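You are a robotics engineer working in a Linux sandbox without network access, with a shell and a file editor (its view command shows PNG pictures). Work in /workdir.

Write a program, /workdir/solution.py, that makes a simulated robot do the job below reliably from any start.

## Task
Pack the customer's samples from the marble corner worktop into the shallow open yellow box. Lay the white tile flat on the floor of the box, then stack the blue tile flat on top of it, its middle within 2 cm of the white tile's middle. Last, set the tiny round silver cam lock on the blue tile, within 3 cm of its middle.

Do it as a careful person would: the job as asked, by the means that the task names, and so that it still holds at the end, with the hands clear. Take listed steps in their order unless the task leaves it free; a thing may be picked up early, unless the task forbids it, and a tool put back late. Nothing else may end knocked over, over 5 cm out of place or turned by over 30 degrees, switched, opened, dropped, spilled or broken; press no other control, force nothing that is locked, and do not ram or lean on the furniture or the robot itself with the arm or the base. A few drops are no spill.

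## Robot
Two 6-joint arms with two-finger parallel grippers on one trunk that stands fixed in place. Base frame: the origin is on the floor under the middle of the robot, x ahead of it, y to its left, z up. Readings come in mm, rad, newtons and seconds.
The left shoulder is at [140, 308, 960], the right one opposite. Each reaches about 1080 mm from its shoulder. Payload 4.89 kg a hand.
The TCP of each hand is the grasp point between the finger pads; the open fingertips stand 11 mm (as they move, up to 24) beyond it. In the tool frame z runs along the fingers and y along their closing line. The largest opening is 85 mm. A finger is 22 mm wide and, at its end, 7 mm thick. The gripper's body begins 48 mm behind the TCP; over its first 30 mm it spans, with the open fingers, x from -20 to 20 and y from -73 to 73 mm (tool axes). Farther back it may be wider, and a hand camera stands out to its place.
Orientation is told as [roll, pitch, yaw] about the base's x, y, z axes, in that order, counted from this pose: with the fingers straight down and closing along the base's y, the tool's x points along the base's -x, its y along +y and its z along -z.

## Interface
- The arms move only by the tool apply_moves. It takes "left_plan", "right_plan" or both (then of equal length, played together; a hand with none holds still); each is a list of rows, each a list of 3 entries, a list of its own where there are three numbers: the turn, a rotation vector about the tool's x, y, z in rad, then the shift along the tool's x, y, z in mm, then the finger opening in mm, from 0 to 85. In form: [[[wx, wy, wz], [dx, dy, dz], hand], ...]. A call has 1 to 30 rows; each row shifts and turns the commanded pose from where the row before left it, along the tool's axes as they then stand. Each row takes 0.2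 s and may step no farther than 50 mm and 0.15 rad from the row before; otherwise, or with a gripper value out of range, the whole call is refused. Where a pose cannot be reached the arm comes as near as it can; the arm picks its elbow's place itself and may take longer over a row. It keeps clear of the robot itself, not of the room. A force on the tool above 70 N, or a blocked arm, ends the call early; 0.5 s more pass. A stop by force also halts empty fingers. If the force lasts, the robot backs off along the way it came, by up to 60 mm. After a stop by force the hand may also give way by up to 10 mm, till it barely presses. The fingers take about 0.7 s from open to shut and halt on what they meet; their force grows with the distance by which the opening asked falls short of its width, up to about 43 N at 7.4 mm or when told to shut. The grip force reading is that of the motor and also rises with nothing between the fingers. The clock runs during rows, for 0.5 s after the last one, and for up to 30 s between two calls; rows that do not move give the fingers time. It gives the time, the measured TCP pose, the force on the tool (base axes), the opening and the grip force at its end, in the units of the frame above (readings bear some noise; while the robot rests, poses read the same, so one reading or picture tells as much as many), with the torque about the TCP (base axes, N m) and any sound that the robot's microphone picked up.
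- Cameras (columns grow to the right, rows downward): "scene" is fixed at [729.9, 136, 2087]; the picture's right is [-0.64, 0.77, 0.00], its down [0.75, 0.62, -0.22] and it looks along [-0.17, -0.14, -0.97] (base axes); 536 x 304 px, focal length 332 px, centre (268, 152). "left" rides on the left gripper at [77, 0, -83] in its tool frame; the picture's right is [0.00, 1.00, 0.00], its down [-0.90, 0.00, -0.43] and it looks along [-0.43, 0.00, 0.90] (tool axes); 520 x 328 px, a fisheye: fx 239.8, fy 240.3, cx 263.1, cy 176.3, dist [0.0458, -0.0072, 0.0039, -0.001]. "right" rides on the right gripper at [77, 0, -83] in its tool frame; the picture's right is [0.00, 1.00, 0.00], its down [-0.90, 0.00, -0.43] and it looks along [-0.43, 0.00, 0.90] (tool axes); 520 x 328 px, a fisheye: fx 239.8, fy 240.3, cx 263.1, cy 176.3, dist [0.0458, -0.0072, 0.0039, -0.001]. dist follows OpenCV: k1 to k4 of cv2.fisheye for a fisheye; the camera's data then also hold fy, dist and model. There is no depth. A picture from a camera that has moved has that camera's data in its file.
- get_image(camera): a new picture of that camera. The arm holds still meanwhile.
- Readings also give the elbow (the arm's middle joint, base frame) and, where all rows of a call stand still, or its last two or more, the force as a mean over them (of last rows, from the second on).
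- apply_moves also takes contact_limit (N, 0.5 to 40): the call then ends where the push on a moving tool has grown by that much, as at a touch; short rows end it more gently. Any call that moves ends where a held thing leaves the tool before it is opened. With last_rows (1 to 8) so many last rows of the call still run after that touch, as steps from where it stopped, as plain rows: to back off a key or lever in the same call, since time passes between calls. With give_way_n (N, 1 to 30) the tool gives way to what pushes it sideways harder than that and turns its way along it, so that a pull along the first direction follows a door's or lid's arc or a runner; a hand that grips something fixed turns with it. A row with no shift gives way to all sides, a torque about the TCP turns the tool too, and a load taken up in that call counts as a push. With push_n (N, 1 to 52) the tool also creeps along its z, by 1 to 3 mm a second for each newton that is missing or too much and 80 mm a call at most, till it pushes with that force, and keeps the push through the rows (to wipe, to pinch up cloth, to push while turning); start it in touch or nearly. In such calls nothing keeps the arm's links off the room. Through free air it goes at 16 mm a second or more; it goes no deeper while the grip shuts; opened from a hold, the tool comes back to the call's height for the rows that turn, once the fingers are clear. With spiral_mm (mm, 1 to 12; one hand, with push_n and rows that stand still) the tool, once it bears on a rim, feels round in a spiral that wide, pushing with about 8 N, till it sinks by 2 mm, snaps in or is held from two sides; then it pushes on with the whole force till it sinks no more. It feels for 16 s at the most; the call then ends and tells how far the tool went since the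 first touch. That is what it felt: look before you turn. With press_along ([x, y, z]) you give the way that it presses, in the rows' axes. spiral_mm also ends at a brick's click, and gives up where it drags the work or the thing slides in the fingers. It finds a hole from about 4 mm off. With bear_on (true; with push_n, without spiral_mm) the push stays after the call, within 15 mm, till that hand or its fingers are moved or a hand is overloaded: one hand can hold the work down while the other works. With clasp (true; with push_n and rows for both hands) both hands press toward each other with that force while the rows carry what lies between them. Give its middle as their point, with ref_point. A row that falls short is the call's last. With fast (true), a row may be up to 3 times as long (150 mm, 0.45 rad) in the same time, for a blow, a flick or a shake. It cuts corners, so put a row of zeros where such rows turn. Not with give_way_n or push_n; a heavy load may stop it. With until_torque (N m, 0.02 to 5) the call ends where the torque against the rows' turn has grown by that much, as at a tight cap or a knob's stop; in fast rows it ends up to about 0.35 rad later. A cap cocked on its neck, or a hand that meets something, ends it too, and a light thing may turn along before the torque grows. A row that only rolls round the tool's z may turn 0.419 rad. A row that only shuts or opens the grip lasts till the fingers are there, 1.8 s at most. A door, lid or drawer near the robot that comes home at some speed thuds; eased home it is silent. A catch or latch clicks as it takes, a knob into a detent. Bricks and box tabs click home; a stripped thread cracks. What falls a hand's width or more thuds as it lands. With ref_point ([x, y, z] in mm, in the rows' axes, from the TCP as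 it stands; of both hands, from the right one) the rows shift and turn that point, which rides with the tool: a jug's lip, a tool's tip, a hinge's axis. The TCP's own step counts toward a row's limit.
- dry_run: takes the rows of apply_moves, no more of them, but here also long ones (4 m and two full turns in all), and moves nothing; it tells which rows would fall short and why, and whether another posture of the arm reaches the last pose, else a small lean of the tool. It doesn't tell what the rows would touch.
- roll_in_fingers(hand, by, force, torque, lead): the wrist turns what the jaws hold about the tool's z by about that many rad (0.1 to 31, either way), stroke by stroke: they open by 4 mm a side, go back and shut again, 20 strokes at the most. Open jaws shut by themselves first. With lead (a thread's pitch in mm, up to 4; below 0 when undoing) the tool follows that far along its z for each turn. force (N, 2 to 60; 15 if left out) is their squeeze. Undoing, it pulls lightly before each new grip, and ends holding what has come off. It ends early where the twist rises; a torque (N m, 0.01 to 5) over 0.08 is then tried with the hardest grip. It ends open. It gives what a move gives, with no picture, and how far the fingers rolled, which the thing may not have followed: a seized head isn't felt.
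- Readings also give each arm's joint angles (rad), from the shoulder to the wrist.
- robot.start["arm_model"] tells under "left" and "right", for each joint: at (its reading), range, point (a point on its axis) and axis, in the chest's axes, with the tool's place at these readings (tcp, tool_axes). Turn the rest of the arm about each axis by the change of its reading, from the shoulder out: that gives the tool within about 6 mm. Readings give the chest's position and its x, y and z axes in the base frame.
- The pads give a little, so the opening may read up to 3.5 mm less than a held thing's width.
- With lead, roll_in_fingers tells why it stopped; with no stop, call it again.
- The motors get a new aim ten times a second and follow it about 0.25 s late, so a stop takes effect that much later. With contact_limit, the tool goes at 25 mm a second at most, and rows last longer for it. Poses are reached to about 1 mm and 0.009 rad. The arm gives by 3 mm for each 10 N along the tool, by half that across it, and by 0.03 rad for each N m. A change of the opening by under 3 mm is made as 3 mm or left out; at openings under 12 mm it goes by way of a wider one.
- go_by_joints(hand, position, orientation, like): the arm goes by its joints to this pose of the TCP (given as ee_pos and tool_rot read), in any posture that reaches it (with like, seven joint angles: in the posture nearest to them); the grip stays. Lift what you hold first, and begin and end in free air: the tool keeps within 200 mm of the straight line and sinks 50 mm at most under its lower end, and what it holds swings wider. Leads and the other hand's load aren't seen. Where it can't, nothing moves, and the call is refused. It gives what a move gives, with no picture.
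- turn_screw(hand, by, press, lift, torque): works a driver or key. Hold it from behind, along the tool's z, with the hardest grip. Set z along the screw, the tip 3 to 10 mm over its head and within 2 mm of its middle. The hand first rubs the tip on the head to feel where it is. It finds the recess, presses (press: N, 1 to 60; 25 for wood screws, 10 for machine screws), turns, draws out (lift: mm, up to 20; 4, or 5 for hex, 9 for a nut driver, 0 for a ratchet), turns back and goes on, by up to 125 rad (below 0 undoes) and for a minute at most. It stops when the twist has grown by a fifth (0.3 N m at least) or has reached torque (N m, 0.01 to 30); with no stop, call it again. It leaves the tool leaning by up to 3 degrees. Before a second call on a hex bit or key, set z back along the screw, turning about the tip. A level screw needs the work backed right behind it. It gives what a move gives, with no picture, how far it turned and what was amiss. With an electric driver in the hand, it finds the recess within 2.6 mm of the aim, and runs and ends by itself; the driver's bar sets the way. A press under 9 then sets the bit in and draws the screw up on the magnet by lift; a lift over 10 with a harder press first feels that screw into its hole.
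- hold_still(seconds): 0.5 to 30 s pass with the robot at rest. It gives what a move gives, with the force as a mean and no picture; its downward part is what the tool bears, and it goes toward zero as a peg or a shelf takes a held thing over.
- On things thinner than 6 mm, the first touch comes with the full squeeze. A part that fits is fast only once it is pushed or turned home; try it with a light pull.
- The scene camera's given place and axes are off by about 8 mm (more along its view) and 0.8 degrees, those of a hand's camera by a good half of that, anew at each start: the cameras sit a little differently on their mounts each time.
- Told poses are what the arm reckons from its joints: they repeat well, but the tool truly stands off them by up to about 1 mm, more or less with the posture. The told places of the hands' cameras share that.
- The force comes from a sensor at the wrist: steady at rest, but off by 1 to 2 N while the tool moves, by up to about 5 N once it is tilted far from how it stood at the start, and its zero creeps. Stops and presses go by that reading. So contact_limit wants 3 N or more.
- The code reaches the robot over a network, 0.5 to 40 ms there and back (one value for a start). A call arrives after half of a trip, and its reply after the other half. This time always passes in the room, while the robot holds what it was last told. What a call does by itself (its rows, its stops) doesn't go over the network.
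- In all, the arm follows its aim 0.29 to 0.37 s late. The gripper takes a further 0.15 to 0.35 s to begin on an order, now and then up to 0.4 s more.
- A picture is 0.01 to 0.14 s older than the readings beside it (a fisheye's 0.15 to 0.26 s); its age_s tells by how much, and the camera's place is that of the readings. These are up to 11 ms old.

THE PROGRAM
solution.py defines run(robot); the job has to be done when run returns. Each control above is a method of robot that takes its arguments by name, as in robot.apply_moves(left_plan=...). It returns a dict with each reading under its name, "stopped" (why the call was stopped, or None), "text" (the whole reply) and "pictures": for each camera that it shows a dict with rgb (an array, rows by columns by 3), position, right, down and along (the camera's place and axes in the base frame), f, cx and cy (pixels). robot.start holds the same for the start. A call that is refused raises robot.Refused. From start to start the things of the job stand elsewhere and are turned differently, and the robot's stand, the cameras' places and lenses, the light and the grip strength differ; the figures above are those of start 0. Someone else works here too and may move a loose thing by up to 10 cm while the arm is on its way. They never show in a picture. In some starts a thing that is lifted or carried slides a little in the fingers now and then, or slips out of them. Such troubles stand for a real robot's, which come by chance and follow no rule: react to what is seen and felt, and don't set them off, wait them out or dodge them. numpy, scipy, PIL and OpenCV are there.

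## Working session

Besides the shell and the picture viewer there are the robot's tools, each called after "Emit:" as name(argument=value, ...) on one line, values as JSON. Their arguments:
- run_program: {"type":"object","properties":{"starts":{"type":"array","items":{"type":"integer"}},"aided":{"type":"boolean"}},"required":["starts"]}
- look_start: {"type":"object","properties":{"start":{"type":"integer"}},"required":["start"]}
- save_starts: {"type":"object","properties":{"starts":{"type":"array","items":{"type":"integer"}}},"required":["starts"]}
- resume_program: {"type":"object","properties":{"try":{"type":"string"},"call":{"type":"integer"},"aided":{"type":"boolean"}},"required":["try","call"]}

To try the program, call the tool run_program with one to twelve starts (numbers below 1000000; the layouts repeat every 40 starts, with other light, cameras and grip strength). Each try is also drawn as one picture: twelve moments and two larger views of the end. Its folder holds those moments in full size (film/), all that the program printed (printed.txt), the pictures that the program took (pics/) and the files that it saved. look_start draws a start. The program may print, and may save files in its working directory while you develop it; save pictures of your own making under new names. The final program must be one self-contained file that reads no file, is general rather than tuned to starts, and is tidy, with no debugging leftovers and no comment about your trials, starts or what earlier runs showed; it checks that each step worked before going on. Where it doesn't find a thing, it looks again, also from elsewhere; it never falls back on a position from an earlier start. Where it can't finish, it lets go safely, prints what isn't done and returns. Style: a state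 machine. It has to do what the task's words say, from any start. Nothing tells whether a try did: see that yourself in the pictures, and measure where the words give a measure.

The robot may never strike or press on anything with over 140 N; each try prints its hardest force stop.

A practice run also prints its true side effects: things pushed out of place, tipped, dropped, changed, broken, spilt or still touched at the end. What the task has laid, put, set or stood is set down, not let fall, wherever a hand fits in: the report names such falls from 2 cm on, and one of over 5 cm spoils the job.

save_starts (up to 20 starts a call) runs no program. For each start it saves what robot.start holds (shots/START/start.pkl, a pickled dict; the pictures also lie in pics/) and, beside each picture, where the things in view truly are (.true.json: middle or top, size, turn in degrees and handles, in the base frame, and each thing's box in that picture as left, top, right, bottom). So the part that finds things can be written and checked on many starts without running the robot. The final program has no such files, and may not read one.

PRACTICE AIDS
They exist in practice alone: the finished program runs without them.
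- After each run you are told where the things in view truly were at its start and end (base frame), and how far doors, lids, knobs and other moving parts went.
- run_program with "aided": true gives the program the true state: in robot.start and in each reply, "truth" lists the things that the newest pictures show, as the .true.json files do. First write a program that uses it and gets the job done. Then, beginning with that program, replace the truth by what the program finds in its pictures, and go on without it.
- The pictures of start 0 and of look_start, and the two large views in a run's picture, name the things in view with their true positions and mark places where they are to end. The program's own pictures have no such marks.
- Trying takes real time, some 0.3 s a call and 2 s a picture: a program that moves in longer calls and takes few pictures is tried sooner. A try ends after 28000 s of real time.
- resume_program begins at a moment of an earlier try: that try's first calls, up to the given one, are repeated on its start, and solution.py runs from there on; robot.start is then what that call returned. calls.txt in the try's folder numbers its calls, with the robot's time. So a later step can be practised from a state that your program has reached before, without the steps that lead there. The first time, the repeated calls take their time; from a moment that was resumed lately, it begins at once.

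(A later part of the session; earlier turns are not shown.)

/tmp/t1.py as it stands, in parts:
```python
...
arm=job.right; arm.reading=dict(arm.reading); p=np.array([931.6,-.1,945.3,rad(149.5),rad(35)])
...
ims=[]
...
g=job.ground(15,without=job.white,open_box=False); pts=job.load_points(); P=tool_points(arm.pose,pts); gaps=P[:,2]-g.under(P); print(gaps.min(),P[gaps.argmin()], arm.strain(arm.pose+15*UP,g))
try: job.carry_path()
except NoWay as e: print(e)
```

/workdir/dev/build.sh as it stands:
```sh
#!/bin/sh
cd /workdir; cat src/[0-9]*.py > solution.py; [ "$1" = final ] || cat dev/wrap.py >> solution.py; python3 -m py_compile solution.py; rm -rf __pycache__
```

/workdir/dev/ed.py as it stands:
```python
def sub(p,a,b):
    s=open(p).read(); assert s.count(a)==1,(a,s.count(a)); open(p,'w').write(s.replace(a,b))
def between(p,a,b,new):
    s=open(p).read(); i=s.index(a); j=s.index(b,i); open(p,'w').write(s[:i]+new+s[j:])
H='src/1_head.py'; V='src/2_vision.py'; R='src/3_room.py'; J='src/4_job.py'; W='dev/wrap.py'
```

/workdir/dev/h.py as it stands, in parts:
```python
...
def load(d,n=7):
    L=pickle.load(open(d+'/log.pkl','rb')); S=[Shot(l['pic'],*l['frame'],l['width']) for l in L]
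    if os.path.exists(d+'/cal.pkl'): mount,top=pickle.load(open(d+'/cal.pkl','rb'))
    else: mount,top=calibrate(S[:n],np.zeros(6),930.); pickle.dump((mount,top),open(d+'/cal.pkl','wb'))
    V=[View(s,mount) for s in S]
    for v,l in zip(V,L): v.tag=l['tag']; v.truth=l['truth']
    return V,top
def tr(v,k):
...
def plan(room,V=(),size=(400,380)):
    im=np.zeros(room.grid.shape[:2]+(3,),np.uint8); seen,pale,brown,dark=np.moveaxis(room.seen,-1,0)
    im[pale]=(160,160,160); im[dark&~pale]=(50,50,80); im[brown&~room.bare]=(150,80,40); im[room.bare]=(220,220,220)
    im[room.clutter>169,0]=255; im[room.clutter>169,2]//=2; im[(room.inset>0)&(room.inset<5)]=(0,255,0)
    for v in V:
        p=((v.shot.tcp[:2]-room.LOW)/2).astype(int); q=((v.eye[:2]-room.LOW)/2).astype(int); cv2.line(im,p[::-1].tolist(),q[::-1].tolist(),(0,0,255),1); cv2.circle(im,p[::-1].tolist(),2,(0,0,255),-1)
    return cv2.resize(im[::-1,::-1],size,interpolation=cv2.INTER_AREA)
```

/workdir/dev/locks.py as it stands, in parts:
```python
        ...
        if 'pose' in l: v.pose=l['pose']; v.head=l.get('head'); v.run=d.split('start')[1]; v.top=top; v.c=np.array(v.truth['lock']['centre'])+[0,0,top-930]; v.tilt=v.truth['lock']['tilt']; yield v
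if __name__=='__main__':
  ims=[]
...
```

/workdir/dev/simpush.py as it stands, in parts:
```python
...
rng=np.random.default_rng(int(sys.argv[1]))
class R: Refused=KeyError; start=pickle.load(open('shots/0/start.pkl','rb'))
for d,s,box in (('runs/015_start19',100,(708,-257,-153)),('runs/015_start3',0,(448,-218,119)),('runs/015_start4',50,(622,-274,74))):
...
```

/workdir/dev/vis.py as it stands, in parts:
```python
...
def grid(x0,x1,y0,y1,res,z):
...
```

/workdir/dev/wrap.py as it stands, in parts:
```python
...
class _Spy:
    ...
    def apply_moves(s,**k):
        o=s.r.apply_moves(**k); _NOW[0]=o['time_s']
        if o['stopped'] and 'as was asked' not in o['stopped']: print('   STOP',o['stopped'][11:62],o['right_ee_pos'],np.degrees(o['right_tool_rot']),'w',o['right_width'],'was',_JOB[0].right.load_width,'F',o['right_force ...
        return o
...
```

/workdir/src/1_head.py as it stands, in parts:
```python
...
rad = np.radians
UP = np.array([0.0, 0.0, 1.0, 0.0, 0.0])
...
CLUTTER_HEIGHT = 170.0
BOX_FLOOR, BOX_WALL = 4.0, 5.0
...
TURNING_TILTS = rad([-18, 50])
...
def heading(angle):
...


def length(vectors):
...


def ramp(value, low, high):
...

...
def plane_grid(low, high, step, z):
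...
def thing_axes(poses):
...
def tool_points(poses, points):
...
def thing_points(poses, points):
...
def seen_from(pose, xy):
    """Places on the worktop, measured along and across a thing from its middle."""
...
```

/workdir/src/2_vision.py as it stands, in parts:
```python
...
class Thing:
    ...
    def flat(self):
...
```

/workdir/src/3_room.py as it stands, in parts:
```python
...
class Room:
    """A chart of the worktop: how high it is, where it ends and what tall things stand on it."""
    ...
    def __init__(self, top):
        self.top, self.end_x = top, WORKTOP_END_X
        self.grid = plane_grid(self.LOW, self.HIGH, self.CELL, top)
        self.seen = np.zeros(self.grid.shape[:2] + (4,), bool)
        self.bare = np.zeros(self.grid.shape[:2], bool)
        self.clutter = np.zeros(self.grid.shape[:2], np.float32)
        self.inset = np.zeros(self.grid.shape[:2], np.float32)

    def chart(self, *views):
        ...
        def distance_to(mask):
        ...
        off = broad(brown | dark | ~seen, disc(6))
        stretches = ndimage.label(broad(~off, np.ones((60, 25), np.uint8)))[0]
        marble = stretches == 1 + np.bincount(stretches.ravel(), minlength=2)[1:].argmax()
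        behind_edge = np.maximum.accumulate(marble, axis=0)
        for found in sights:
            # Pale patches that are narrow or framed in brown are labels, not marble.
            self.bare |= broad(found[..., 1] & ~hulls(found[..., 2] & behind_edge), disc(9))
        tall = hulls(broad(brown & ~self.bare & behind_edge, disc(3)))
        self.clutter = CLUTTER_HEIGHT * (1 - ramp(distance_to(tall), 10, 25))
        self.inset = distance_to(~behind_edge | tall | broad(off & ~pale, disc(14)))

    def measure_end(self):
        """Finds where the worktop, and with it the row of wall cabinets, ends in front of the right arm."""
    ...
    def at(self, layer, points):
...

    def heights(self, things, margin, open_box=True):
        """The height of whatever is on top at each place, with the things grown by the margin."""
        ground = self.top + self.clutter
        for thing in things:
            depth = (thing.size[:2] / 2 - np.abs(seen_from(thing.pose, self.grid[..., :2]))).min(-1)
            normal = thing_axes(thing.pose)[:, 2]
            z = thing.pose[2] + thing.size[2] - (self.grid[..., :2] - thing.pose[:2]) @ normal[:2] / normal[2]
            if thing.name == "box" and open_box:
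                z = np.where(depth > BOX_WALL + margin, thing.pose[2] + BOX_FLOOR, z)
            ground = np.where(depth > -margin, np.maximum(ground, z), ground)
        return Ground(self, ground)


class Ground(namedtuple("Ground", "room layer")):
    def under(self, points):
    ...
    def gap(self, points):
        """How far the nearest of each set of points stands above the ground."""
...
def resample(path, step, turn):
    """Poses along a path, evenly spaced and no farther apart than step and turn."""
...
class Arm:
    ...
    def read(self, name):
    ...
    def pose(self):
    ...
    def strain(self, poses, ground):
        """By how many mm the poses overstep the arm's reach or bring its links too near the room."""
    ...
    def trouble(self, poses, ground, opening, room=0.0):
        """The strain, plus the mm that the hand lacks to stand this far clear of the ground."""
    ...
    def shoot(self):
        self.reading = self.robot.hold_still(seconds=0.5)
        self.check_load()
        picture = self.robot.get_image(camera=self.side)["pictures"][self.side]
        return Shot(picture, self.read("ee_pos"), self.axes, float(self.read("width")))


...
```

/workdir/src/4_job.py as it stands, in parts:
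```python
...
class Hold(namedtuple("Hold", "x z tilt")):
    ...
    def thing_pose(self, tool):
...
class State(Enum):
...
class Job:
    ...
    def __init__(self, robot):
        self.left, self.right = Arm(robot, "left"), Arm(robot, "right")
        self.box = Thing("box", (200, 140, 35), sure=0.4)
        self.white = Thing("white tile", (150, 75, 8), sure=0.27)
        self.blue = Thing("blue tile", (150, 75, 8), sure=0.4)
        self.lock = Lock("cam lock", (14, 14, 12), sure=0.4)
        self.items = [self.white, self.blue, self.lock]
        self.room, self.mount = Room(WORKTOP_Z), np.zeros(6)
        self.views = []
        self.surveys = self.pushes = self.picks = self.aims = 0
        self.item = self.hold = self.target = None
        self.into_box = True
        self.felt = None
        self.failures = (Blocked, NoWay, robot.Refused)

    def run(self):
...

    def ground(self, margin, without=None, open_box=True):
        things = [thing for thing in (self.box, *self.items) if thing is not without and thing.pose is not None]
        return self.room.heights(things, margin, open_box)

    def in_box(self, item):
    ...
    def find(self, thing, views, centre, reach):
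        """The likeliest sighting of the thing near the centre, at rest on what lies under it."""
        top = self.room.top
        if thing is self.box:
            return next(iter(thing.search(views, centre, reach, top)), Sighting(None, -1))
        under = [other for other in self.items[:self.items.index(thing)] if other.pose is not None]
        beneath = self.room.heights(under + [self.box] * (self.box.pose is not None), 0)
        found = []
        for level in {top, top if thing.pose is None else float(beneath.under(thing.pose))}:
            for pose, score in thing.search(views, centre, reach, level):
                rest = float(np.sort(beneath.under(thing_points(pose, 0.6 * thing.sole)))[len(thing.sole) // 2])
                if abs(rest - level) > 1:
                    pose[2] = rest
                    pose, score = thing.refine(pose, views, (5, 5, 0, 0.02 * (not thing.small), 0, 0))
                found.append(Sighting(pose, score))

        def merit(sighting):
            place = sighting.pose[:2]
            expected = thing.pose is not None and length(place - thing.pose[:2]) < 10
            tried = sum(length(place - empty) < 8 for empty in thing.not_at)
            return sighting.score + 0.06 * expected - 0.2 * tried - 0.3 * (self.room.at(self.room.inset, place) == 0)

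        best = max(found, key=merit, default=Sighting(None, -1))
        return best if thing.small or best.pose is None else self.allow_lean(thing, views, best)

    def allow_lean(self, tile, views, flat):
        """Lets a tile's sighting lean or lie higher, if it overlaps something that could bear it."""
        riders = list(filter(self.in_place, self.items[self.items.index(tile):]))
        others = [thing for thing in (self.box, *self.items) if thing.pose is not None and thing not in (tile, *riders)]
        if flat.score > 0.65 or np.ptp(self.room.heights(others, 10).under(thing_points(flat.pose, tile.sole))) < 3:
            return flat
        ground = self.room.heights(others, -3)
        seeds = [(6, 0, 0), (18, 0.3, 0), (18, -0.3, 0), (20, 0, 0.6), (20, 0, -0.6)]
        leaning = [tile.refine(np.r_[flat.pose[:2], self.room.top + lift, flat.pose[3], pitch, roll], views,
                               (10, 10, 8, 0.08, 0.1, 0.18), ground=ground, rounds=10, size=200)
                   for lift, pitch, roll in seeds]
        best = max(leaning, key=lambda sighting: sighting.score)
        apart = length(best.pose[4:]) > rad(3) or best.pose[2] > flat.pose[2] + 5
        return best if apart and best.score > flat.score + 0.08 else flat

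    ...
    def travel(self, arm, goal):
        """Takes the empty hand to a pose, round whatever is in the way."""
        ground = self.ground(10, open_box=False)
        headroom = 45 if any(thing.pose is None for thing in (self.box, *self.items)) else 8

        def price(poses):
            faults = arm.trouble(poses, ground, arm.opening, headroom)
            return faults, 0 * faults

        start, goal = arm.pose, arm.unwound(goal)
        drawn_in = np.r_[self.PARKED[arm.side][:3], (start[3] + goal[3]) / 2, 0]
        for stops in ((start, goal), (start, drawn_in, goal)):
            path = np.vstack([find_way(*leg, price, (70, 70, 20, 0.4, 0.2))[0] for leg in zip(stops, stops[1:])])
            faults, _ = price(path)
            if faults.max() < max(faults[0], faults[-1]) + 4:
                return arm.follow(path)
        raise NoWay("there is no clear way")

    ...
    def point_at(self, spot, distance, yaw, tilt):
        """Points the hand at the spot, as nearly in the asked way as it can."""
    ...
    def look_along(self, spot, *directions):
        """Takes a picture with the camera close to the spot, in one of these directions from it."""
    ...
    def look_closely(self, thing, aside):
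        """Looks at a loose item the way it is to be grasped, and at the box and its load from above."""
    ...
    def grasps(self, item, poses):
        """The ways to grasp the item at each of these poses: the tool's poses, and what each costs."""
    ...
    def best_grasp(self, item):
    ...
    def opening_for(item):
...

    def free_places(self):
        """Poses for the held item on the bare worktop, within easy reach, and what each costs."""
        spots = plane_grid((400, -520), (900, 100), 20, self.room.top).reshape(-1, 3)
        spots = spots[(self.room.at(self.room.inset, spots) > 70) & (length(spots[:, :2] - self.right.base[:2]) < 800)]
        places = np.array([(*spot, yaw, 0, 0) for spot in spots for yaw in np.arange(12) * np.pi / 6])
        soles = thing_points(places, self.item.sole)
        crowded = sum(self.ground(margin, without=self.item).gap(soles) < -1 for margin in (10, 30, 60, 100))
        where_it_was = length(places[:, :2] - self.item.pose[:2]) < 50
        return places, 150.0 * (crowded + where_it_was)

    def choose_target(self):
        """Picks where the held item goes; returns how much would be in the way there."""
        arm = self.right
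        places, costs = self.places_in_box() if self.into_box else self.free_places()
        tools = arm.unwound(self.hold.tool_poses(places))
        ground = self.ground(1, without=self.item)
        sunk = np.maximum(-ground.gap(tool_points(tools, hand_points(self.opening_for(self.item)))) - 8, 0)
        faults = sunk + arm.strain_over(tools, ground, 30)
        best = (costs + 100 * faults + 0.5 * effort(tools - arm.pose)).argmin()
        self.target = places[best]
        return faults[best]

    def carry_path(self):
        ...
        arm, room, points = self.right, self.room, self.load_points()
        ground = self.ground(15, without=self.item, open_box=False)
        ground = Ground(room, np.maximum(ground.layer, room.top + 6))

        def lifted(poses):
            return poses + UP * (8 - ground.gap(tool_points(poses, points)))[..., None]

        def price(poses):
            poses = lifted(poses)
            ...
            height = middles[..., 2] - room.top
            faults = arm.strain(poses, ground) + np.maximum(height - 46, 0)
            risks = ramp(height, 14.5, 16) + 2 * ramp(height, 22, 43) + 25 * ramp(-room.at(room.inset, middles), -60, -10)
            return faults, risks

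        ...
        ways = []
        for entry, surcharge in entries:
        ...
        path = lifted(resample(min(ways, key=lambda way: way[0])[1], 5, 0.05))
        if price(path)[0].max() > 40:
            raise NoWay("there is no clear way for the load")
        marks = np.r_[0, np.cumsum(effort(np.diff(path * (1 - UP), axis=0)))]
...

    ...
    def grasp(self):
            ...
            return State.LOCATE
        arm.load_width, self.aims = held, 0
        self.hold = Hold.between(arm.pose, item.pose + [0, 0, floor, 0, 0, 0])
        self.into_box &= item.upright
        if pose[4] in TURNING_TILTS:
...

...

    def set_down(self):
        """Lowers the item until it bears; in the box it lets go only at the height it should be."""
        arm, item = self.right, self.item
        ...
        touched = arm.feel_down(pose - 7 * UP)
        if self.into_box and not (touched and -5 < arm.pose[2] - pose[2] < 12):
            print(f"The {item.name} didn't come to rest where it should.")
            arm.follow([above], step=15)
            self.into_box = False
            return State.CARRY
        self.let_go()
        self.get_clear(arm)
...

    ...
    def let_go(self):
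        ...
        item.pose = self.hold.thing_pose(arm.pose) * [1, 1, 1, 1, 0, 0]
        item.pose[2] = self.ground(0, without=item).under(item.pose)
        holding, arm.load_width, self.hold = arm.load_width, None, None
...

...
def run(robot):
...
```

View /workdir/dev/o.png

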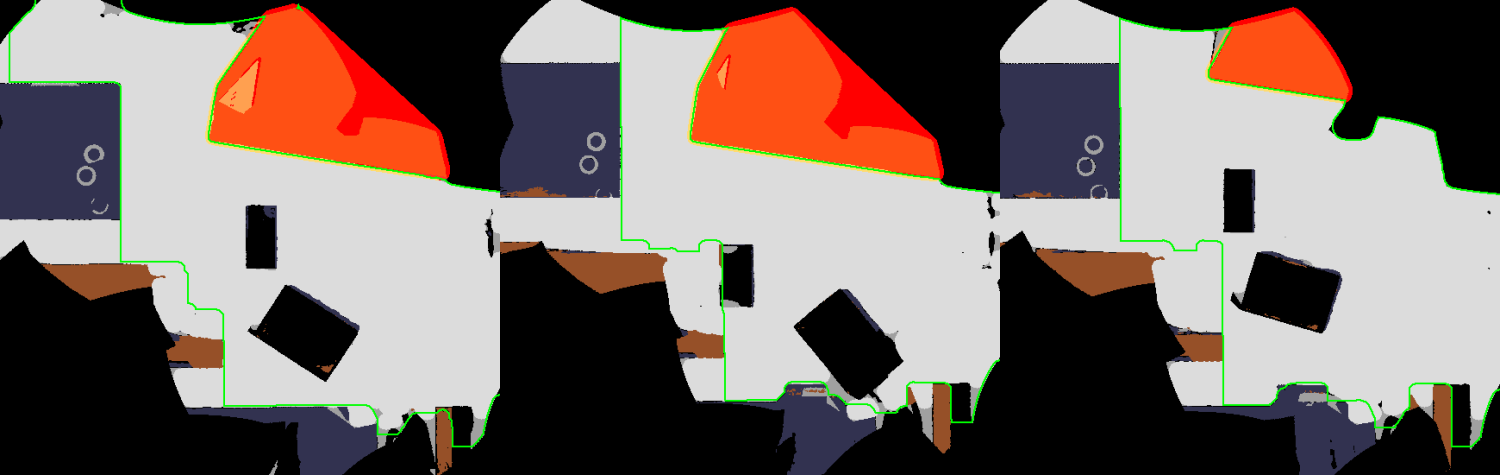

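```bash
cd /workdir; cat > /tmp/e.py <<'EOF'
exec(open('dev/ed.py').read())
sub(R,'''        self.clutter = np.zeros(self.grid.shape[:2], np.float32)
        self.inset = np.zeros(self.grid.shape[:2], np.float32)
''','''        # How far each place is from anything tall, and how far inside the free part of the worktop.
        self.leeway = np.full(self.grid.shape[:2], 1000, np.float32)
        self.inset = np.zeros(self.grid.shape[:2], np.float32)
''')
sub(R,'''        self.clutter = CLUTTER_HEIGHT * (1 - ramp(distance_to(tall), 10, 25))
''','''        self.leeway = distance_to(tall) - distance_to(~tall)
''')
sub(R,'''    def heights(self, things, margin, open_box=True):
        """The height of whatever is on top at each place, with the things grown by the margin."""
        ground = self.top + self.clutter
''','''    def heights(self, things, margin, open_box=True, clutter=CLUTTER_HEIGHT):
        """The height of whatever is on top at each place, with the things grown by the margin."""
        ground = self.top + clutter * (1 - ramp(self.leeway, 10, 25))
''')
sub(J,'''    def ground(self, margin, without=None, open_box=True):
        things = [thing for thing in (self.box, *self.items) if thing is not without and thing.pose is not None]
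        return self.room.heights(things, margin, open_box)
''','''    def ground(self, margin, without=None, **options):
        things = [thing for thing in (self.box, *self.items) if thing is not without and thing.pose is not None]
        return self.room.heights(things, margin, **options)
''')
sub(J,'''        ground = self.ground(15, without=self.item, open_box=False)
        ground = Ground(room, np.maximum(ground.layer, room.top + 6))

        def lifted(poses):
            return poses + UP * (8 - ground.gap(tool_points(poses, points)))[..., None]
''','''        ground = self.ground(15, without=self.item, open_box=False)
        low_things = self.ground(15, without=self.item, open_box=False, clutter=0)
        low_things = Ground(room, np.maximum(low_things.layer, room.top + 6))

        def lifted(poses):
            return poses + UP * (8 - low_things.gap(tool_points(poses, points)))[..., None]
''')
sub(J,'''            faults = arm.strain(poses, ground) + np.maximum(height - 46, 0)
''','''            leeway = room.at(room.leeway, tool_points(poses, points)).min(-1)
            faults = arm.strain(poses, ground) + np.maximum(height - 46, 0) + 2 * np.maximum(22 - leeway, 0)
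''')
sub(J,'''        if price(path)[0].max() > 40:
''','''        faults, _ = price(path)
        if faults.max() > max(faults[0], faults[-1]) + 30:
''')
sub(J,'''        """Lowers the item until it bears; in the box it lets go only at the height it should be."""''','''        """Lowers the item until it bears, and lets go if that is at the height it should be."""''')
sub(J,"if self.into_box and not (touched and -5 <","if not (touched and -5 <")
sub(J,'''        beneath = self.room.heights(under + [self.box] * (self.box.pose is not None), 0)''','''        beneath = self.room.heights(under + [self.box] * (self.box.pose is not None), 0, clutter=0)''')
sub(J,'''np.ptp(self.room.heights(others, 10).under(thing_points(flat.pose, tile.sole))) < 3:
            return flat
        ground = self.room.heights(others, -3)''','''np.ptp(around.under(thing_points(flat.pose, tile.sole))) < 3:
            return flat''')
sub(J,'''        if flat.score > 0.65 or np.ptp(around''','''        around, ground = (self.room.heights(others, margin, clutter=0) for margin in (10, -3))
        if flat.score > 0.65 or np.ptp(around''')
sub(J,"item.pose[2] = self.ground(0, without=item).under(item.pose)","item.pose[2] = self.ground(0, without=item, clutter=0).under(item.pose)")
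EOF
python3 /tmp/e.py; sed -i 's/im\[room.clutter>169,0\]=255; im\[room.clutter>169,2\]\/\/=2/im[room.leeway<10,0]=255; im[room.leeway<10,2]\/\/=2/' dev/h.py; sed -i 's/^try: job.carry_path()/try: P=job.carry_path(); print(P[::8]); print(job.room.at(job.room.leeway,tool_points(P,pts)).min(-1))/' /tmp/t1.py; python3 /tmp/t1.py | tail -32
```

```text
0.0 [ 528.   -310.    935.57    0.99    0.      0.  ] [931.6   -0.1  945.3    2.61   0.61] Links(spare_reach=np.float64(8.516274445187378), roll=np.float64(2.2777552390468783), elbow=array([ 426.81, -252.61, 1094.04]), forearm_end=array([ 783.21,  -90.06, 1106.31]), housing=array([ 693.83,   16.46, 1091.41]), wrist=array([ 811.99,   70.35, 1143.55]))
360.0
382.0
370.0
-124.66667175292969 [983.78 -74.36 931.57] 0.0
[[ 931.6    -0.1   963.35    2.61    0.61]
 [ 892.17    6.34  963.35    2.45    0.61]
 [ 852.74   12.79  963.35    2.29    0.61]
 [ 813.31   19.23  963.35    2.13    0.61]
 [ 782.27    6.13  963.35    1.96    0.61]
 [ 759.76  -26.88  963.35    1.77    0.61]
 [ 737.25  -59.88  963.35    1.59    0.61]
 [ 709.55  -86.52  963.35    1.4     0.61]
 [ 676.45 -108.1   963.35    1.21    0.61]
 [ 645.84 -133.78  976.96    1.04    0.61]
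 [ 621.92 -165.37  988.3     0.99    0.61]
 [ 600.16 -198.88  988.3     0.99    0.61]
 [ 578.4  -232.38  992.35    0.99    0.61]
 [ 556.64 -265.89  992.35    0.99    0.61]
 [ 534.88 -299.4   992.35    0.99    0.61]]
[ 14.    14.    15.98  19.6   22.4   27.18  33.56  39.15  43.59  47.6   51.99  56.78  61.17  64.79  68.79  72.71  76.33  78.36  81.98  84.    88.39  92.79  96.36 101.14 105.93 107.91 112.69 117.47 122.64 124.23 126.63
 129.42 132.24 135.06 137.88 140.69 145.91 148.73 151.54 154.76 157.58 162.39 165.97 169.18 172.57 173.36 174.18 175.   177.81 178.63 179.45 182.66 183.48 184.3  187.51 191.88 195.94 199.54 203.06 206.27 209.09 210.3
 213.51 216.33 217.54 220.36 223.58 226.39 230.   231.18 233.45 234.27 235.48 238.3  239.51 240.33 243.54 244.76 245.97 249.18 250.39 252.   255.58 256.79 258.   261.58 262.39 263.97 267.18 268.39 271.97 273.18 274.39
 277.97 279.18 280.39 283.58 284.79 286.   289.58 290.79 294.   295.97 297.18 300.39 301.97 303.18 306.   307.58 308.79 312.   313.58 314.79 318.  ]
```

```bash
cd /workdir; cat > dev/simjob.py <<'EOF'
"""offline kinematic run of the state machine with perfect perception: python3 dev/simjob.py first last"""
exec(open('dev/h.py').read())
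import multiprocessing as mp, copy, builtins, traceback
cv2.setNumThreads(1)
RUNS=sorted(d for d in glob.glob('runs/02[6-9]*')+glob.glob('runs/03[0-9]*') if os.path.exists(d+'/cal.pkl'))
def chart(d):
    f=d+'/room.pkl'
    if not os.path.exists(f):
        V,top=load(d); r=Room(top); r.chart(*V[:10]); r.measure_end(); T={}
        for v in V[:10]: T.update({k:tr(v,k) for k in v.truth})
        pickle.dump((r.top,r.end_x,r.leeway,r.inset,T),open(f,'wb'))
    top,end,lee,ins,T=pickle.load(open(f,'rb')); r=Room(top); r.end_x,r.leeway,r.inset=end,lee,ins
    return r,T
START=pickle.load(open('shots/0/start.pkl','rb'))
class Fake:
    Refused=KeyError
    def __init__(s): s.start=START; s.state={k:v for k,v in START.items() if k!='pictures'}; s.state['stopped']=None
def put(arm,p):
    arm.reading=dict(arm.reading); arm.reading[arm.side+'_ee_pos']=np.array(p[:3]); arm.reading[arm.side+'_tool_rot']=[0,p[4],p[3]]
def episode(seed,verbose=False):
    global print
    rng=np.random.default_rng(seed); d=RUNS[seed%len(RUNS)]; room,T=chart(d); log=[]
    print=lambda *a: log.append(' '.join(map(str,a)))
    job=Job(Fake()); job.room=room; th=dict(box=job.box,white=job.white,blue=job.blue,lock=job.lock)
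    for k in th: th[k].pose=T[k].copy(); th[k].pose[2]=room.top
    def free(t,p):
        s=thing_points(p,t.sole)
        return job.ground(3,without=t,open_box=False,clutter=0).gap(s)>-1 and room.at(room.leeway,s).min()>3 and room.at(room.inset,p)>(40 if t is job.box else 15) and p[1]>-600 and p[0]>room.end_x+25
    for k in rng.choice(['box','white','blue','lock'],rng.integers(1,3),replace=False):
        for _ in range(50):
            p=th[k].pose+np.r_[rng.uniform(20,100)*heading(rng.uniform(0,7)),0,rng.normal(0,.1),0,0]
            if free(th[k],p): th[k].pose=p; break
    desc=' '.join(f'{k}{(t.pose[[0,1,3]]*[1,1,57.3]).round()}' for k,t in th.items()); slips=[rng.integers(0,4)]; worst=[0,'']; state=['']
    def follow(arm,path,step=40.,turn=.12,**g):
        P=resample([arm.pose,*path],8,.05); gr=job.ground(0,without=job.item,clutter=0); gr=Ground(room,np.where(room.leeway<0,room.top+150,gr.layer))
        bad=arm.trouble(P,gr,arm.opening if not arm.load_width else arm.load_width)-(0 if not g and state[0]!='grasp' else 10)
        if bad.max()>worst[0]: worst[:]=bad.max(),f'{state[0]} {job.item and job.item.name} {arm.side} {(P[bad.argmax()]*[1,1,1,57.3,57.3]).round()} strain {arm.strain(P[bad.argmax()],gr):.0f}'
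        if state[0]=='carry' and slips[0] and len(P)>8 and rng.random()<.6:
            p=P[rng.integers(len(P))]; q=job.hold.thing_pose(p); s=thing_points(q*[1,1,1,1,0,0],job.item.sole)
            if np.ptp(job.ground(1,without=job.item,clutter=0).under(s))<1:
                slips[0]-=1; put(arm,p); arm.load_width=None; job.lock.upright=not(job.item.small and rng.random()<.5); raise Slipped
        put(arm,P[-1]); return False
    def feel(arm,p):
        up={'grasp':2.,'set_down':6.5,'push':7.}.get(state[0],5.)
        if state[0]=='grasp': w,o=job.item.size[1],job.opening_for(job.item); up=3.3
        follow(arm,[p+up*UP],contact=1); return True
    def grip(arm,o):
        arm.opening=float(o); w=job.item.size[1] if job.item is not None and arm is job.right and state[0]=='grasp' and o<job.item.size[1] else o
        arm.reading=dict(arm.reading); arm.reading[arm.side+'_width']=w; return w
    for arm in(job.left,job.right):
        arm.follow=follow.__get__(arm); arm.feel_down=feel.__get__(arm); arm.grip=grip.__get__(arm)
    def survey():
        for x,y,yaw,tilt in job.SURVEY[-2:]: job.point_at(np.r_[x,y,room.top],125,rad(yaw),rad(tilt))
        return State.CHOOSE
    def pin(t,views=()):
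        if not views: job.look_closely(t,0)
        if rng.random()<.3: job.look_closely(t,rad(70)*rng.choice([1,-1]))
        if t is job.lock: job.look_along(t.middle,UP[:3])
        return True
    go=job.let_go
    def let_go():
        turned=job.item.small and job.right.load_width and state[0]=='set_down' and job.hold.tilt in TURNING_TILTS
        go(); job.lock.upright|=bool(turned)
    job.survey=survey; job.pin_down=pin; job.look=lambda:job.views.append(1); job.aim=lambda:State.SET_DOWN; job.let_go=let_go
    for st in State:
        def mk(f,n):
            def g():
                state[0]=n; verbose and builtins.print(n,job.item and (job.item.name,job.item.pose[:4]),job.into_box,log[-1:]); return f()
            return g
        setattr(job,st.name.lower(),mk(getattr(job,st.name.lower()),st.name.lower()))
    try: job.run()
    except Exception: log.append(traceback.format_exc()[-500:])
    ok=log[-1].startswith('Both'); odd=sorted({l for l in log if 'slipped' not in l and not l.startswith('Both')})
    if not ok or odd or worst[0]>3 or job.picks>9 or job.pushes>4:
        builtins.print(seed,d[5:],'OK' if ok else 'FAIL',desc,'picks',job.picks,'pushes',job.pushes,odd,f'worst {worst[0]:.0f}',worst[1] if worst[0]>3 else '',flush=True)
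    return ok
if __name__=='__main__':
    if len(sys.argv)==2: episode(int(sys.argv[1]),True)
    else:
        for d in RUNS: chart(d)
        with mp.Pool(2) as p: r=p.map(episode,range(int(sys.argv[1]),int(sys.argv[2])),1)
        builtins.print(sum(r),'of',len(r))
EOF
time OMP_NUM_THREADS=1 python3 dev/simjob.py 0 60 2>&1 | cut -c1-420
```

```text
< truncated: earlier output is in /tmp/bash_jobs.1000/6f2d46eae5be/stdout >
7.] white[947.  44. -15.] blue[918. -99.   5.] lock[ 667. -456.   80.] picks 3 pushes 0 [] worst 66 prepare None left [ 418.  512. 1192.    0.    0.] strain 66
22 030_start45 OK box[ 529. -309.   57.] white[1119.   14.  159.] blue[ 746. -233.    8.] lock[ 683. -459.  -63.] picks 3 pushes 2 [] worst 66 prepare None left [ 418.  512. 1192.    0.    0.] strain 66
24 030_start49 OK box[ 742. -361.  -27.] white[806.  44.  69.] blue[ 839. -159.    0.] lock[ 772. -219.   52.] picks 3 pushes 0 [] worst 37 prepare None left [ 418.  512. 1192.    0.    0.] strain 37
25 030_start50 OK box[ 652. -316.  -55.] white[894.  66.  15.] blue[ 904. -158.    0.] lock[ 787. -398.  197.] picks 5 pushes 0 [] worst 37 prepare None left [ 418.  512. 1192.    0.    0.] strain 37
27 030_start53 OK box[ 639. -343.  179.] white[844.  52. 261.] blue[ 815. -127.   -6.] lock[ 697. -244.  -73.] picks 4 pushes 0 [] worst 37 prepare None left [ 418.  512. 1192.    0.    0.] strain 37
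26 030_start51 OK box[ 691. -342. -166.] white[923.  14.  -8.] blue[ 793. -178.    8.] lock[ 599. -183.  123.] picks 8 pushes 0 [] worst 37 prepare None left [ 418.  512. 1192.    0.    0.] strain 37
28 030_start55 OK box[ 696. -383.  -85.] white[949.  27. -48.] blue[ 709. -133.    2.] lock[ 511. -443.  -40.] picks 4 pushes 1 [] worst 66 prepare None left [ 418.  512. 1192.    0.    0.] strain 66
29 026_start13 OK box[ 622. -284.  179.] white[844.  52. 261.] blue[ 765. -153.   -0.] lock[ 697. -244.  -73.] picks 6 pushes 0 [] worst 37 prepare None left [ 418.  512. 1192.    0.    0.] strain 37
30 026_start18 OK box[ 518. -186.  171.] white[964.  36.   8.] blue[ 717. -276.    0.] lock[ 665. -459.  -22.] picks 3 pushes 0 [] worst 66 prepare None left [ 418.  512. 1192.    0.    0.] strain 66
32 026_start5 OK box[ 497. -270.   53.] white[1025.   45.  152.] blue[ 750. -206.    0.] lock[ 770. -413.  -60.] picks 6 pushes 1 [] worst 66 prepare None left [ 418.  512. 1192.    0.    0.] strain 66
33 027_start10 OK box[ 624. -338.  -52.] white[921.  25.  19.] blue[ 904. -158.    0.] lock[ 787. -434.  191.] picks 5 pushes 0 [] worst 37 prepare None left [ 418.  512. 1192.    0.    0.] strain 37
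34 027_start12 OK box[ 783. -222.    2.] white[851.  97.  86.] blue[934. -56.   0.] lock[ 656. -522.  145.] picks 3 pushes 0 [] worst 35 prepare None left [ 418.  512. 1192.    0.    0.] strain 35
35 027_start17 OK box[ 645. -412.  115.] white[964.  82. -20.] blue[ 953. -183.    0.] lock[ 807. -158.  261.] picks 3 pushes 1 [] worst 37 prepare None left [ 418.  512. 1192.    0.    0.] strain 37
37 027_start46 OK box[ 733. -423.   73.] white[987.  49. 165.] blue[ 829. -196.    4.] lock[ 586. -345.  247.] picks 4 pushes 1 [] worst 37 prepare None left [ 418.  512. 1192.    0.    0.] strain 37
36 027_start19 OK box[ 760. -258. -154.] white[1034.   38.  265.] blue[861. -15.   0.] lock[ 768. -422.  174.] picks 8 pushes 1 [] worst 39 prepare None left [ 418.  512. 1192.    0.    0.] strain 39
38 027_start47 OK box[ 477. -210.  132.] white[765.  15. 158.] blue[ 755. -292.    0.] lock[ 677. -431.  127.] picks 3 pushes 0 [] worst 66 prepare None left [ 418.  512. 1192.    0.    0.] strain 66
39 027_start52 OK box[ 762. -229.   -1.] white[814.  88.  98.] blue[934. -56.   0.] lock[ 656. -522.  145.] picks 4 pushes 0 [] worst 39 prepare None left [ 418.  512. 1192.    0.    0.] strain 39
40 027_start54 OK box[ 588. -481.  128.] white[833.  43. 249.] blue[949. -79.  -6.] lock[ 800. -209.  -15.] picks 4 pushes 1 [] worst 37 prepare None left [ 418.  512. 1192.    0.    0.] strain 37
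41 027_start6 OK box[ 733. -423.   73.] white[987.  49. 165.] blue[ 790. -244.   -8.] lock[ 543. -365.  240.] picks 3 pushes 1 [] worst 35 prepare None left [ 418.  512. 1192.    0.    0.] strain 35
42 027_start7 OK box[ 477. -210.  132.] white[752.  53. 157.] blue[ 755. -292.    0.] lock[ 730. -446.  132.] picks 3 pushes 0 [] worst 66 prepare None left [ 418.  512. 1192.    0.    0.] strain 66
44 029_start59 OK box[ 745. -176. -159.] white
Still running in the background as job /tmp/bash_jobs.1000/6f2d46eae5be (pid 6472).
```

```bash
cd /workdir; kill -- -$(cat /tmp/bash_jobs.1000/6f2d46eae5be/pid); grep -E "FAIL|\['" /tmp/bash_jobs.1000/6f2d46eae5be/stdout | cut -c1-400; sed -i "s/if bad.max()>worst\[0\]: worst/if bad.max()>worst[0] and state[0]!='prepare': worst/" dev/simjob.py; OMP_NUM_THREADS=1 python3 -m cProfile -s cumtime dev/simjob.py 24 | grep -A32 'Ordered by' | cut -c1-140
```

```text
2 026_start2 FAIL box[ 685. -360.  141.] white[930.  65. 220.] blue[1001. -116.    0.] lock[ 933. -209.  235.] picks 61 pushes 0 ['Not packed as asked: cam lock.'] worst 0 
   Ordered by: cumulative time

   ncalls  tottime  percall  cumtime  percall filename:lineno(function)
    536/1    0.006    0.000   12.790   12.790 {built-in method builtins.exec}
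        1    0.000    0.000   12.790   12.790 simjob.py:1(<module>)
        1    0.001    0.001   12.046   12.046 simjob.py:20(episode)
        1    0.000    0.000   11.966   11.966 4_job.py:83(run)
       25    0.000    0.000   11.965    0.479 simjob.py:67(g)
      109    0.002    0.000    7.469    0.069 4_job.py:101(ground)
      109    1.960    0.018    7.467    0.069 3_room.py:62(heights)
        3    0.000    0.000    4.568    1.523 4_job.py:590(carry)
     5384    4.417    0.001    4.417    0.001 {method 'reduce' of 'numpy.ufunc' objects}
       27    0.001    0.000    4.282    0.159 3_room.py:245(find_way)
      162    0.004    0.000    4.261    0.026 3_room.py:256(cost)
     1092    0.004    0.000    4.248    0.004 {method 'min' of 'numpy.ndarray' objects}
     1092    0.002    0.000    4.244    0.004 _methods.py:45(_amin)
       12    0.012    0.001    4.223    0.352 1_head.py:127(anneal)
        3    0.001    0.000    4.015    1.338 4_job.py:369(carry_path)
       14    0.003    0.000    3.709    0.265 4_job.py:202(move_to_best)
      111    0.029    0.000    3.586    0.032 4_job.py:380(price)
       10    0.000    0.000    3.495    0.349 simjob.py:55(pin)
       18    0.002    0.000    3.323    0.185 4_job.py:177(travel)
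       12    0.001    0.000    3.073    0.256 4_job.py:210(point_at)
        9    0.000    0.000    2.850    0.317 4_job.py:242(look_closely)
       39    0.012    0.000    2.515    0.064 simjob.py:34(follow)
        3    0.000    0.000    2.411    0.804 4_job.py:502(locate)
        9    0.000    0.000    2.312    0.257 4_job.py:225(look_at)
      498    1.913    0.004    2.008    0.004 1_head.py:85(tool_points)
       73    0.004    0.000    1.844    0.025 __init__.py:1(<module>)
        3    0.001    0.000    1.615    0.538 4_job.py:550(grasp)
      114    0.031    0.000    1.594    0.014 4_job.py:377(lifted)
      786    0.577    0.001    1.443    0.002 3_room.py:57(at)
        3    0.000    0.000    1.336    0.445 4_job.py:628(check)
```

```bash
cd /workdir; cat > /tmp/e.py <<'EOF'
exec(open('dev/ed.py').read())
between(R,'''        for thing in things:
            depth =''','''        return Ground(self, ground)''','''        for thing in things:
            reach = thing.size[0] + 2 * abs(margin)
            low, high = (self.cells(thing.pose[:2] + side * reach) for side in (-1, 1))
            window = np.s_[low[0]:high[0] + 1, low[1]:high[1] + 1]
            places = self.grid[window][..., :2]
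            depth = (thing.size[:2] / 2 - np.abs(seen_from(thing.pose, places))).min(-1)
            normal = thing_axes(thing.pose)[:, 2]
            z = thing.pose[2] + thing.size[2] - (places - thing.pose[:2]) @ normal[:2] / normal[2]
            if thing.name == "box" and open_box:
                z = np.where(depth > BOX_WALL + margin, thing.pose[2] + BOX_FLOOR, z)
            ground[window] = np.where(depth > -margin, np.maximum(ground[window], z), ground[window])
''')
between(R,'''    def at(self, layer, points):''','''    def heights(''','''    def cells(self, points):
        return tuple(np.clip(((points[..., axis] - self.LOW[axis]) / self.CELL + 0.5).astype(int), 0,
                             self.grid.shape[axis] - 1) for axis in (0, 1))

    def at(self, layer, points):
        return layer[self.cells(points)]

''')
EOF
python3 /tmp/e.py; time OMP_NUM_THREADS=1 timeout 100 python3 dev/simjob.py 2 | sed -n 14,50p | cut -c1-150
```

```text
aim ('blue tile', array([ 684.78, -360.26,  973.97,   -0.67])) True []
set_down ('blue tile', array([ 684.78, -360.26,  973.97,   -0.67])) True []
check ('blue tile', array([ 684.78, -360.26,  942.97,   -0.67])) True []
choose ('blue tile', array([ 684.78, -360.26,  942.97,   -0.67])) True []
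locate ('cam lock', array([ 933.12, -208.92,  930.97,    4.11])) True []
grasp ('cam lock', array([ 933.12, -208.92,  930.97,    4.11])) True []
carry ('cam lock', array([ 933.12, -208.92,  930.97,    4.11])) True []
recover ('cam lock', array([ 933.12, -208.92,  930.97,    4.11])) True ['The cam lock slipped out of the fingers.']
check ('cam lock', array([ 803.63, -249.7 ,  930.97,   -0.12])) True ['The cam lock slipped out of the fingers.']
choose ('cam lock', array([ 803.63, -249.7 ,  930.97,   -0.12])) True ['The cam lock slipped out of the fingers.']
locate ('cam lock', array([ 803.63, -249.7 ,  930.97,   -0.12])) True ['The cam lock slipped out of the fingers.']
grasp ('cam lock', array([ 803.63, -249.7 ,  930.97,   -0.12])) True ['The cam lock slipped out of the fingers.']
carry ('cam lock', array([ 803.63, -249.7 ,  930.97,   -0.12])) False ['The cam lock slipped out of the fingers.']
set_down ('cam lock', array([ 820.  , -200.  ,  944.97,   -0.  ])) False ['The cam lock slipped out of the fingers.']
check ('cam lock', array([ 820.  , -200.  ,  930.97,   -0.  ])) False ['The cam lock slipped out of the fingers.']
choose ('cam lock', array([ 820.  , -200.  ,  930.97,   -0.  ])) False ['The cam lock slipped out of the fingers.']
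locate ('cam lock', array([ 820.  , -200.  ,  930.97,   -0.  ])) True ['The cam lock slipped out of the fingers.']
grasp ('cam lock', array([ 820.  , -200.  ,  930.97,   -0.  ])) True ['The cam lock slipped out of the fingers.']
carry ('cam lock', array([ 820.  , -200.  ,  930.97,   -0.  ])) False ['The cam lock slipped out of the fingers.']
set_down ('cam lock', array([ 820.  , -200.  ,  944.97,   -0.  ])) False ['The cam lock slipped out of the fingers.']
check ('cam lock', array([ 820.  , -200.  ,  930.97,   -0.  ])) False ['The cam lock slipped out of the fingers.']
choose ('cam lock', array([ 820.  , -200.  ,  930.97,   -0.  ])) False ['The cam lock slipped out of the fingers.']
locate ('cam lock', array([ 820.  , -200.  ,  930.97,   -0.  ])) True ['The cam lock slipped out of the fingers.']
grasp ('cam lock', array([ 820.  , -200.  ,  930.97,   -0.  ])) True ['The cam lock slipped out of the fingers.']
carry ('cam lock', array([ 820.  , -200.  ,  930.97,   -0.  ])) False ['The cam lock slipped out of the fingers.']
set_down ('cam lock', array([ 820.  , -200.  ,  944.97,   -0.  ])) False ['The cam lock slipped out of the fingers.']
check ('cam lock', array([ 820.  , -200.  ,  930.97,   -0.  ])) False ['The cam lock slipped out of the fingers.']
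choose ('cam lock', array([ 820.  , -200.  ,  930.97,   -0.  ])) False ['The cam lock slipped out of the fingers.']
locate ('cam lock', array([ 820.  , -200.  ,  930.97,   -0.  ])) True ['The cam lock slipped out of the fingers.']
grasp ('cam lock', array([ 820.  , -200.  ,  930.97,   -0.  ])) True ['The cam lock slipped out of the fingers.']
carry ('cam lock', array([ 820.  , -200.  ,  930.97,   -0.  ])) False ['The cam lock slipped out of the fingers.']
set_down ('cam lock', array([ 820.  , -200.  ,  944.97,   -0.  ])) False ['The cam lock slipped out of the fingers.']
check ('cam lock', array([ 820.  , -200.  ,  930.97,   -0.  ])) False ['The cam lock slipped out of the fingers.']
choose ('cam lock', array([ 820.  , -200.  ,  930.97,   -0.  ])) False ['The cam lock slipped out of the fingers.']
locate ('cam lock', array([ 820.  , -200.  ,  930.97,   -0.  ])) True ['The cam lock slipped out of the fingers.']
grasp ('cam lock', array([ 820.  , -200.  ,  930.97,   -0.  ])) True ['The cam lock slipped out of the fingers.']
carry ('cam lock', array([ 820.  , -200.  ,  930.97,   -0.  ])) False ['The cam lock slipped out of the fingers.']
real	0m44.490s
user	0m43.413s
sys	0m0.970s
```

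```bash
cd /workdir; cat > /tmp/t4.py <<'EOF'
import sys; sys.argv=['x']; __name__='x'
exec(open('dev/simjob.py').read())
for d in ('runs/026_start2','runs/026_start5'):
    room,T=chart(d); job=Job(Fake()); job.room=room; job.box.pose=np.r_[700,50,room.top,0,0,0]; job.lock.upright=False
    print(d,room.end_x)
    for x in range(880,380,-40):
        row=[]
        for y in range(0,-540,-40):
            P=np.array([(x,y,room.top,a,0,0) for a in np.arange(12)*np.pi/6]); t,c=job.grasps(job.lock,P)
            row.append(' .' if room.at(room.inset,P[0])<70 else f'{(c.min(1)>0).sum():2d}')
        print(x,' '.join(row))
EOF
python3 /tmp/t4.py
```

```text
runs/026_start2 512.0
880  .  .  6  6  6  4  4  4  3  3  3  3  4  7
840  .  .  .  .  4  2  2  1  1  1  1  0  1  4
800  .  .  .  .  .  1  1  1  1  1  1  0  1  4
760  .  .  .  .  .  1  1  1  1  1  1  0  0  4
720  .  .  .  .  .  1  1  1  1  1  1  0  0  4
680  .  .  .  .  .  0  0  0  0  0  0  0  0  4
640  .  .  .  .  .  0  0  0  0  0  0  0  1  4
600  .  .  .  .  .  0  0  0  0  0  0  0  1  4
560  .  .  .  .  .  .  .  .  .  .  .  .  .  3
520  .  .  .  .  .  .  .  .  .  .  .  .  .  .
480  .  .  .  .  .  .  .  .  .  .  .  .  .  .
440  .  .  .  .  .  .  .  .  .  .  .  .  .  .
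400  .  .  .  .  .  .  .  .  .  .  .  .  .  .
runs/026_start5 362.0
880  7  7  6  6  6  5  6  .  .  .  .  .  .  .
840  6  5  5  4  4  4  4  4  4  4  5  5  6  .
800 12  8  3  2  1  1  1  2  2  3  3  3  5  6
760  . 10  0  0  1  1  1  1  1  1  1  0  0  5
720  .  .  .  0  1  1  1  1  1  1  1  0  0  4
680  .  .  .  .  0  0  0  0  0  0  0  0  0  4
640  .  .  .  .  .  0  0  0  0  0  0  0  1  4
600  .  .  .  .  .  0  0  0  0  0  0  0  1  4
560  .  .  .  .  .  0  0  0  0  0  0  0  1  3
520  .  .  .  .  .  0  0  0  0  0  0  0  1  3
480  .  .  .  .  .  0  0  0  0  0  0  0  1  1
440  .  .  .  .  .  0  0  0  0  0  0  0  1  1
400  .  .  .  .  .  .  .  .  .  .  .  .  .  .
```

```bash
cd /workdir; cat > /tmp/e.py <<'EOF'
exec(open('dev/ed.py').read())
between(J,'''    def free_places(self):''','''    def choose_target(self):''','''    def free_places(self):
        """Poses for the held item on the bare worktop, and what each costs. The best are roomy, where the
        arm can grasp from all sides, and not where an item had to be taken from before."""
        spots = plane_grid((400, -520), (900, 100), 20, self.room.top).reshape(-1, 3)
        spots = spots[self.room.at(self.room.inset, spots) > 70]
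        places = np.array([(*spot, yaw, 0, 0) for spot in spots for yaw in np.arange(12) * np.pi / 6])
        soles = thing_points(places, self.item.sole)
        crowded = sum(weight * (self.ground(margin, without=self.item).gap(soles) < -1)
                      for margin, weight in ((10, 2000), (30, 300), (60, 150), (100, 100)))
        awkward = 2 * np.maximum(length(places[:, :2] - self.right.base[:2] - (540, 120)) - 120, 0)
        tried = sum(length(places[:, :2] - spot) < 50 for spot in self.taken_from)
        return places, crowded + awkward + 400 * tried

''')
sub(J,'''        self.felt = None
        self.failures''','''        self.felt = None
        self.taken_from = []
        self.failures''')
sub(J,'''        arm.load_width, self.aims = held, 0
''','''        arm.load_width, self.aims = held, 0
        self.taken_from.append(item.pose[:2].copy())
''')
sub(J,'''            arm.follow([above], step=15)
            self.into_box = False
''','''            arm.follow([above], step=15)
            self.taken_from.append(self.target[:2])
            self.into_box = False
''')
EOF
python3 /tmp/e.py; (OMP_NUM_THREADS=1 timeout 560 python3 dev/simjob.py 0 160 2>&1 | cut -c1-420)
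```

```text
21 030_start44 OK box[ 622. -274.   74.] white[858.  22. -75.] blue[ 834. -156.    0.] lock[ 770. -329.  231.] picks 5 pushes 0 [] worst 4 carry cam lock right [ 575. -260. 1003.  -35.   40.] strain 4
22 030_start45 OK box[ 529. -309.   57.] white[1119.   14.  159.] blue[ 746. -233.    8.] lock[ 683. -459.  -63.] picks 3 pushes 2 [] worst 3 carry white tile right [ 585. -223.  993.   57.   30.] strain 3
29 026_start13 OK box[ 622. -284.  179.] white[844.  52. 261.] blue[ 765. -153.   -0.] lock[ 697. -244.  -73.] picks 4 pushes 0 [] worst 22 grasp cam lock right [ 697. -244.  957.   17.    0.] strain 0
45 029_start99 OK box[ 708. -257. -153.] white[1101.   -8.  264.] blue[923. -69.   4.] lock[ 768. -422.  174.] picks 3 pushes 3 [] worst 4 locate white tile right [ 824.  -74. 1011.  -26.   11.] strain 4
58 026_start13 OK box[ 643. -304.  175.] white[844.  52. 261.] blue[ 768. -135.    1.] lock[ 697. -244.  -73.] picks 6 pushes 0 [] worst 31 carry cam lock right [ 697. -244.  959.   17.    0.] strain 0
80 030_start45 OK box[ 517. -329.   50.] white[1025.   45.  152.] blue[ 741. -243.    1.] lock[ 683. -459.  -63.] picks 3 pushes 1 [] worst 4 carry white tile right [ 568. -267.  993.   50.   35.] strain 4
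116 026_start13 OK box[ 721. -306.  169.] white[844.  52. 261.] blue[ 785. -161.    0.] lock[ 697. -244.  -73.] picks 4 pushes 0 [] worst 31 carry cam lock right [ 697. -244.  959.   17.    0.] strain 0
145 026_start13 OK box[ 615. -273.  180.] white[885.  56. 265.] blue[ 785. -161.    0.] lock[ 697. -244.  -73.] picks 4 pushes 0 [] worst 31 carry cam lock right [ 697. -244.  959.   17.    0.] strain 0
```

```bash
cd /workdir; pgrep -af simjob; grep -n "taken_from" src/4_job.py; ls runs | tail -3; cat > /tmp/t5.py <<'EOF'
import sys; sys.argv=['x']; __name__='x'
exec(open('dev/simjob.py').read())
room,T=chart('runs/026_start13'); job=Job(Fake()); job.room=room
for box in ((622,-284,179),(643,-304,175),(721,-306,169),(615,-273,180)):
    job.box.pose=np.r_[box[:2],room.top,rad(box[2]),0,0]; job.lock.pose=np.r_[697,-244,room.top,rad(-73),0,0]
    print(box,'lock from box middle',seen_from(job.box.pose,job.lock.pose[:2]),'in box',job.in_box(job.lock),'cost',job.best_grasp(job.lock)[1])
EOF
python3 /tmp/t5.py
```

```text
81:        self.taken_from = []
358:        tried = sum(length(places[:, :2] - spot) < 50 for spot in self.taken_from)
588:        self.taken_from.append(item.pose[:2].copy())
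627:            self.taken_from.append(self.target[:2])
030_start51
030_start53
030_start55
(622, -284, 179) lock from box middle [-74.29 -41.3 ] in box True cost 18.046224570529745
(643, -304, 175) lock from box middle [-48.57 -64.48] in box True cost 18.046224570529745
(721, -306, 169) lock from box middle [ 35.39 -56.28] in box True cost 18.046224570529745
(615, -273, 180) lock from box middle [-82. -29.] in box True cost 18.046224570529745
```

```bash
cd /workdir; rm -rf src_030; cp -r src src_030; dev/build.sh
```

```text
(no output)
```

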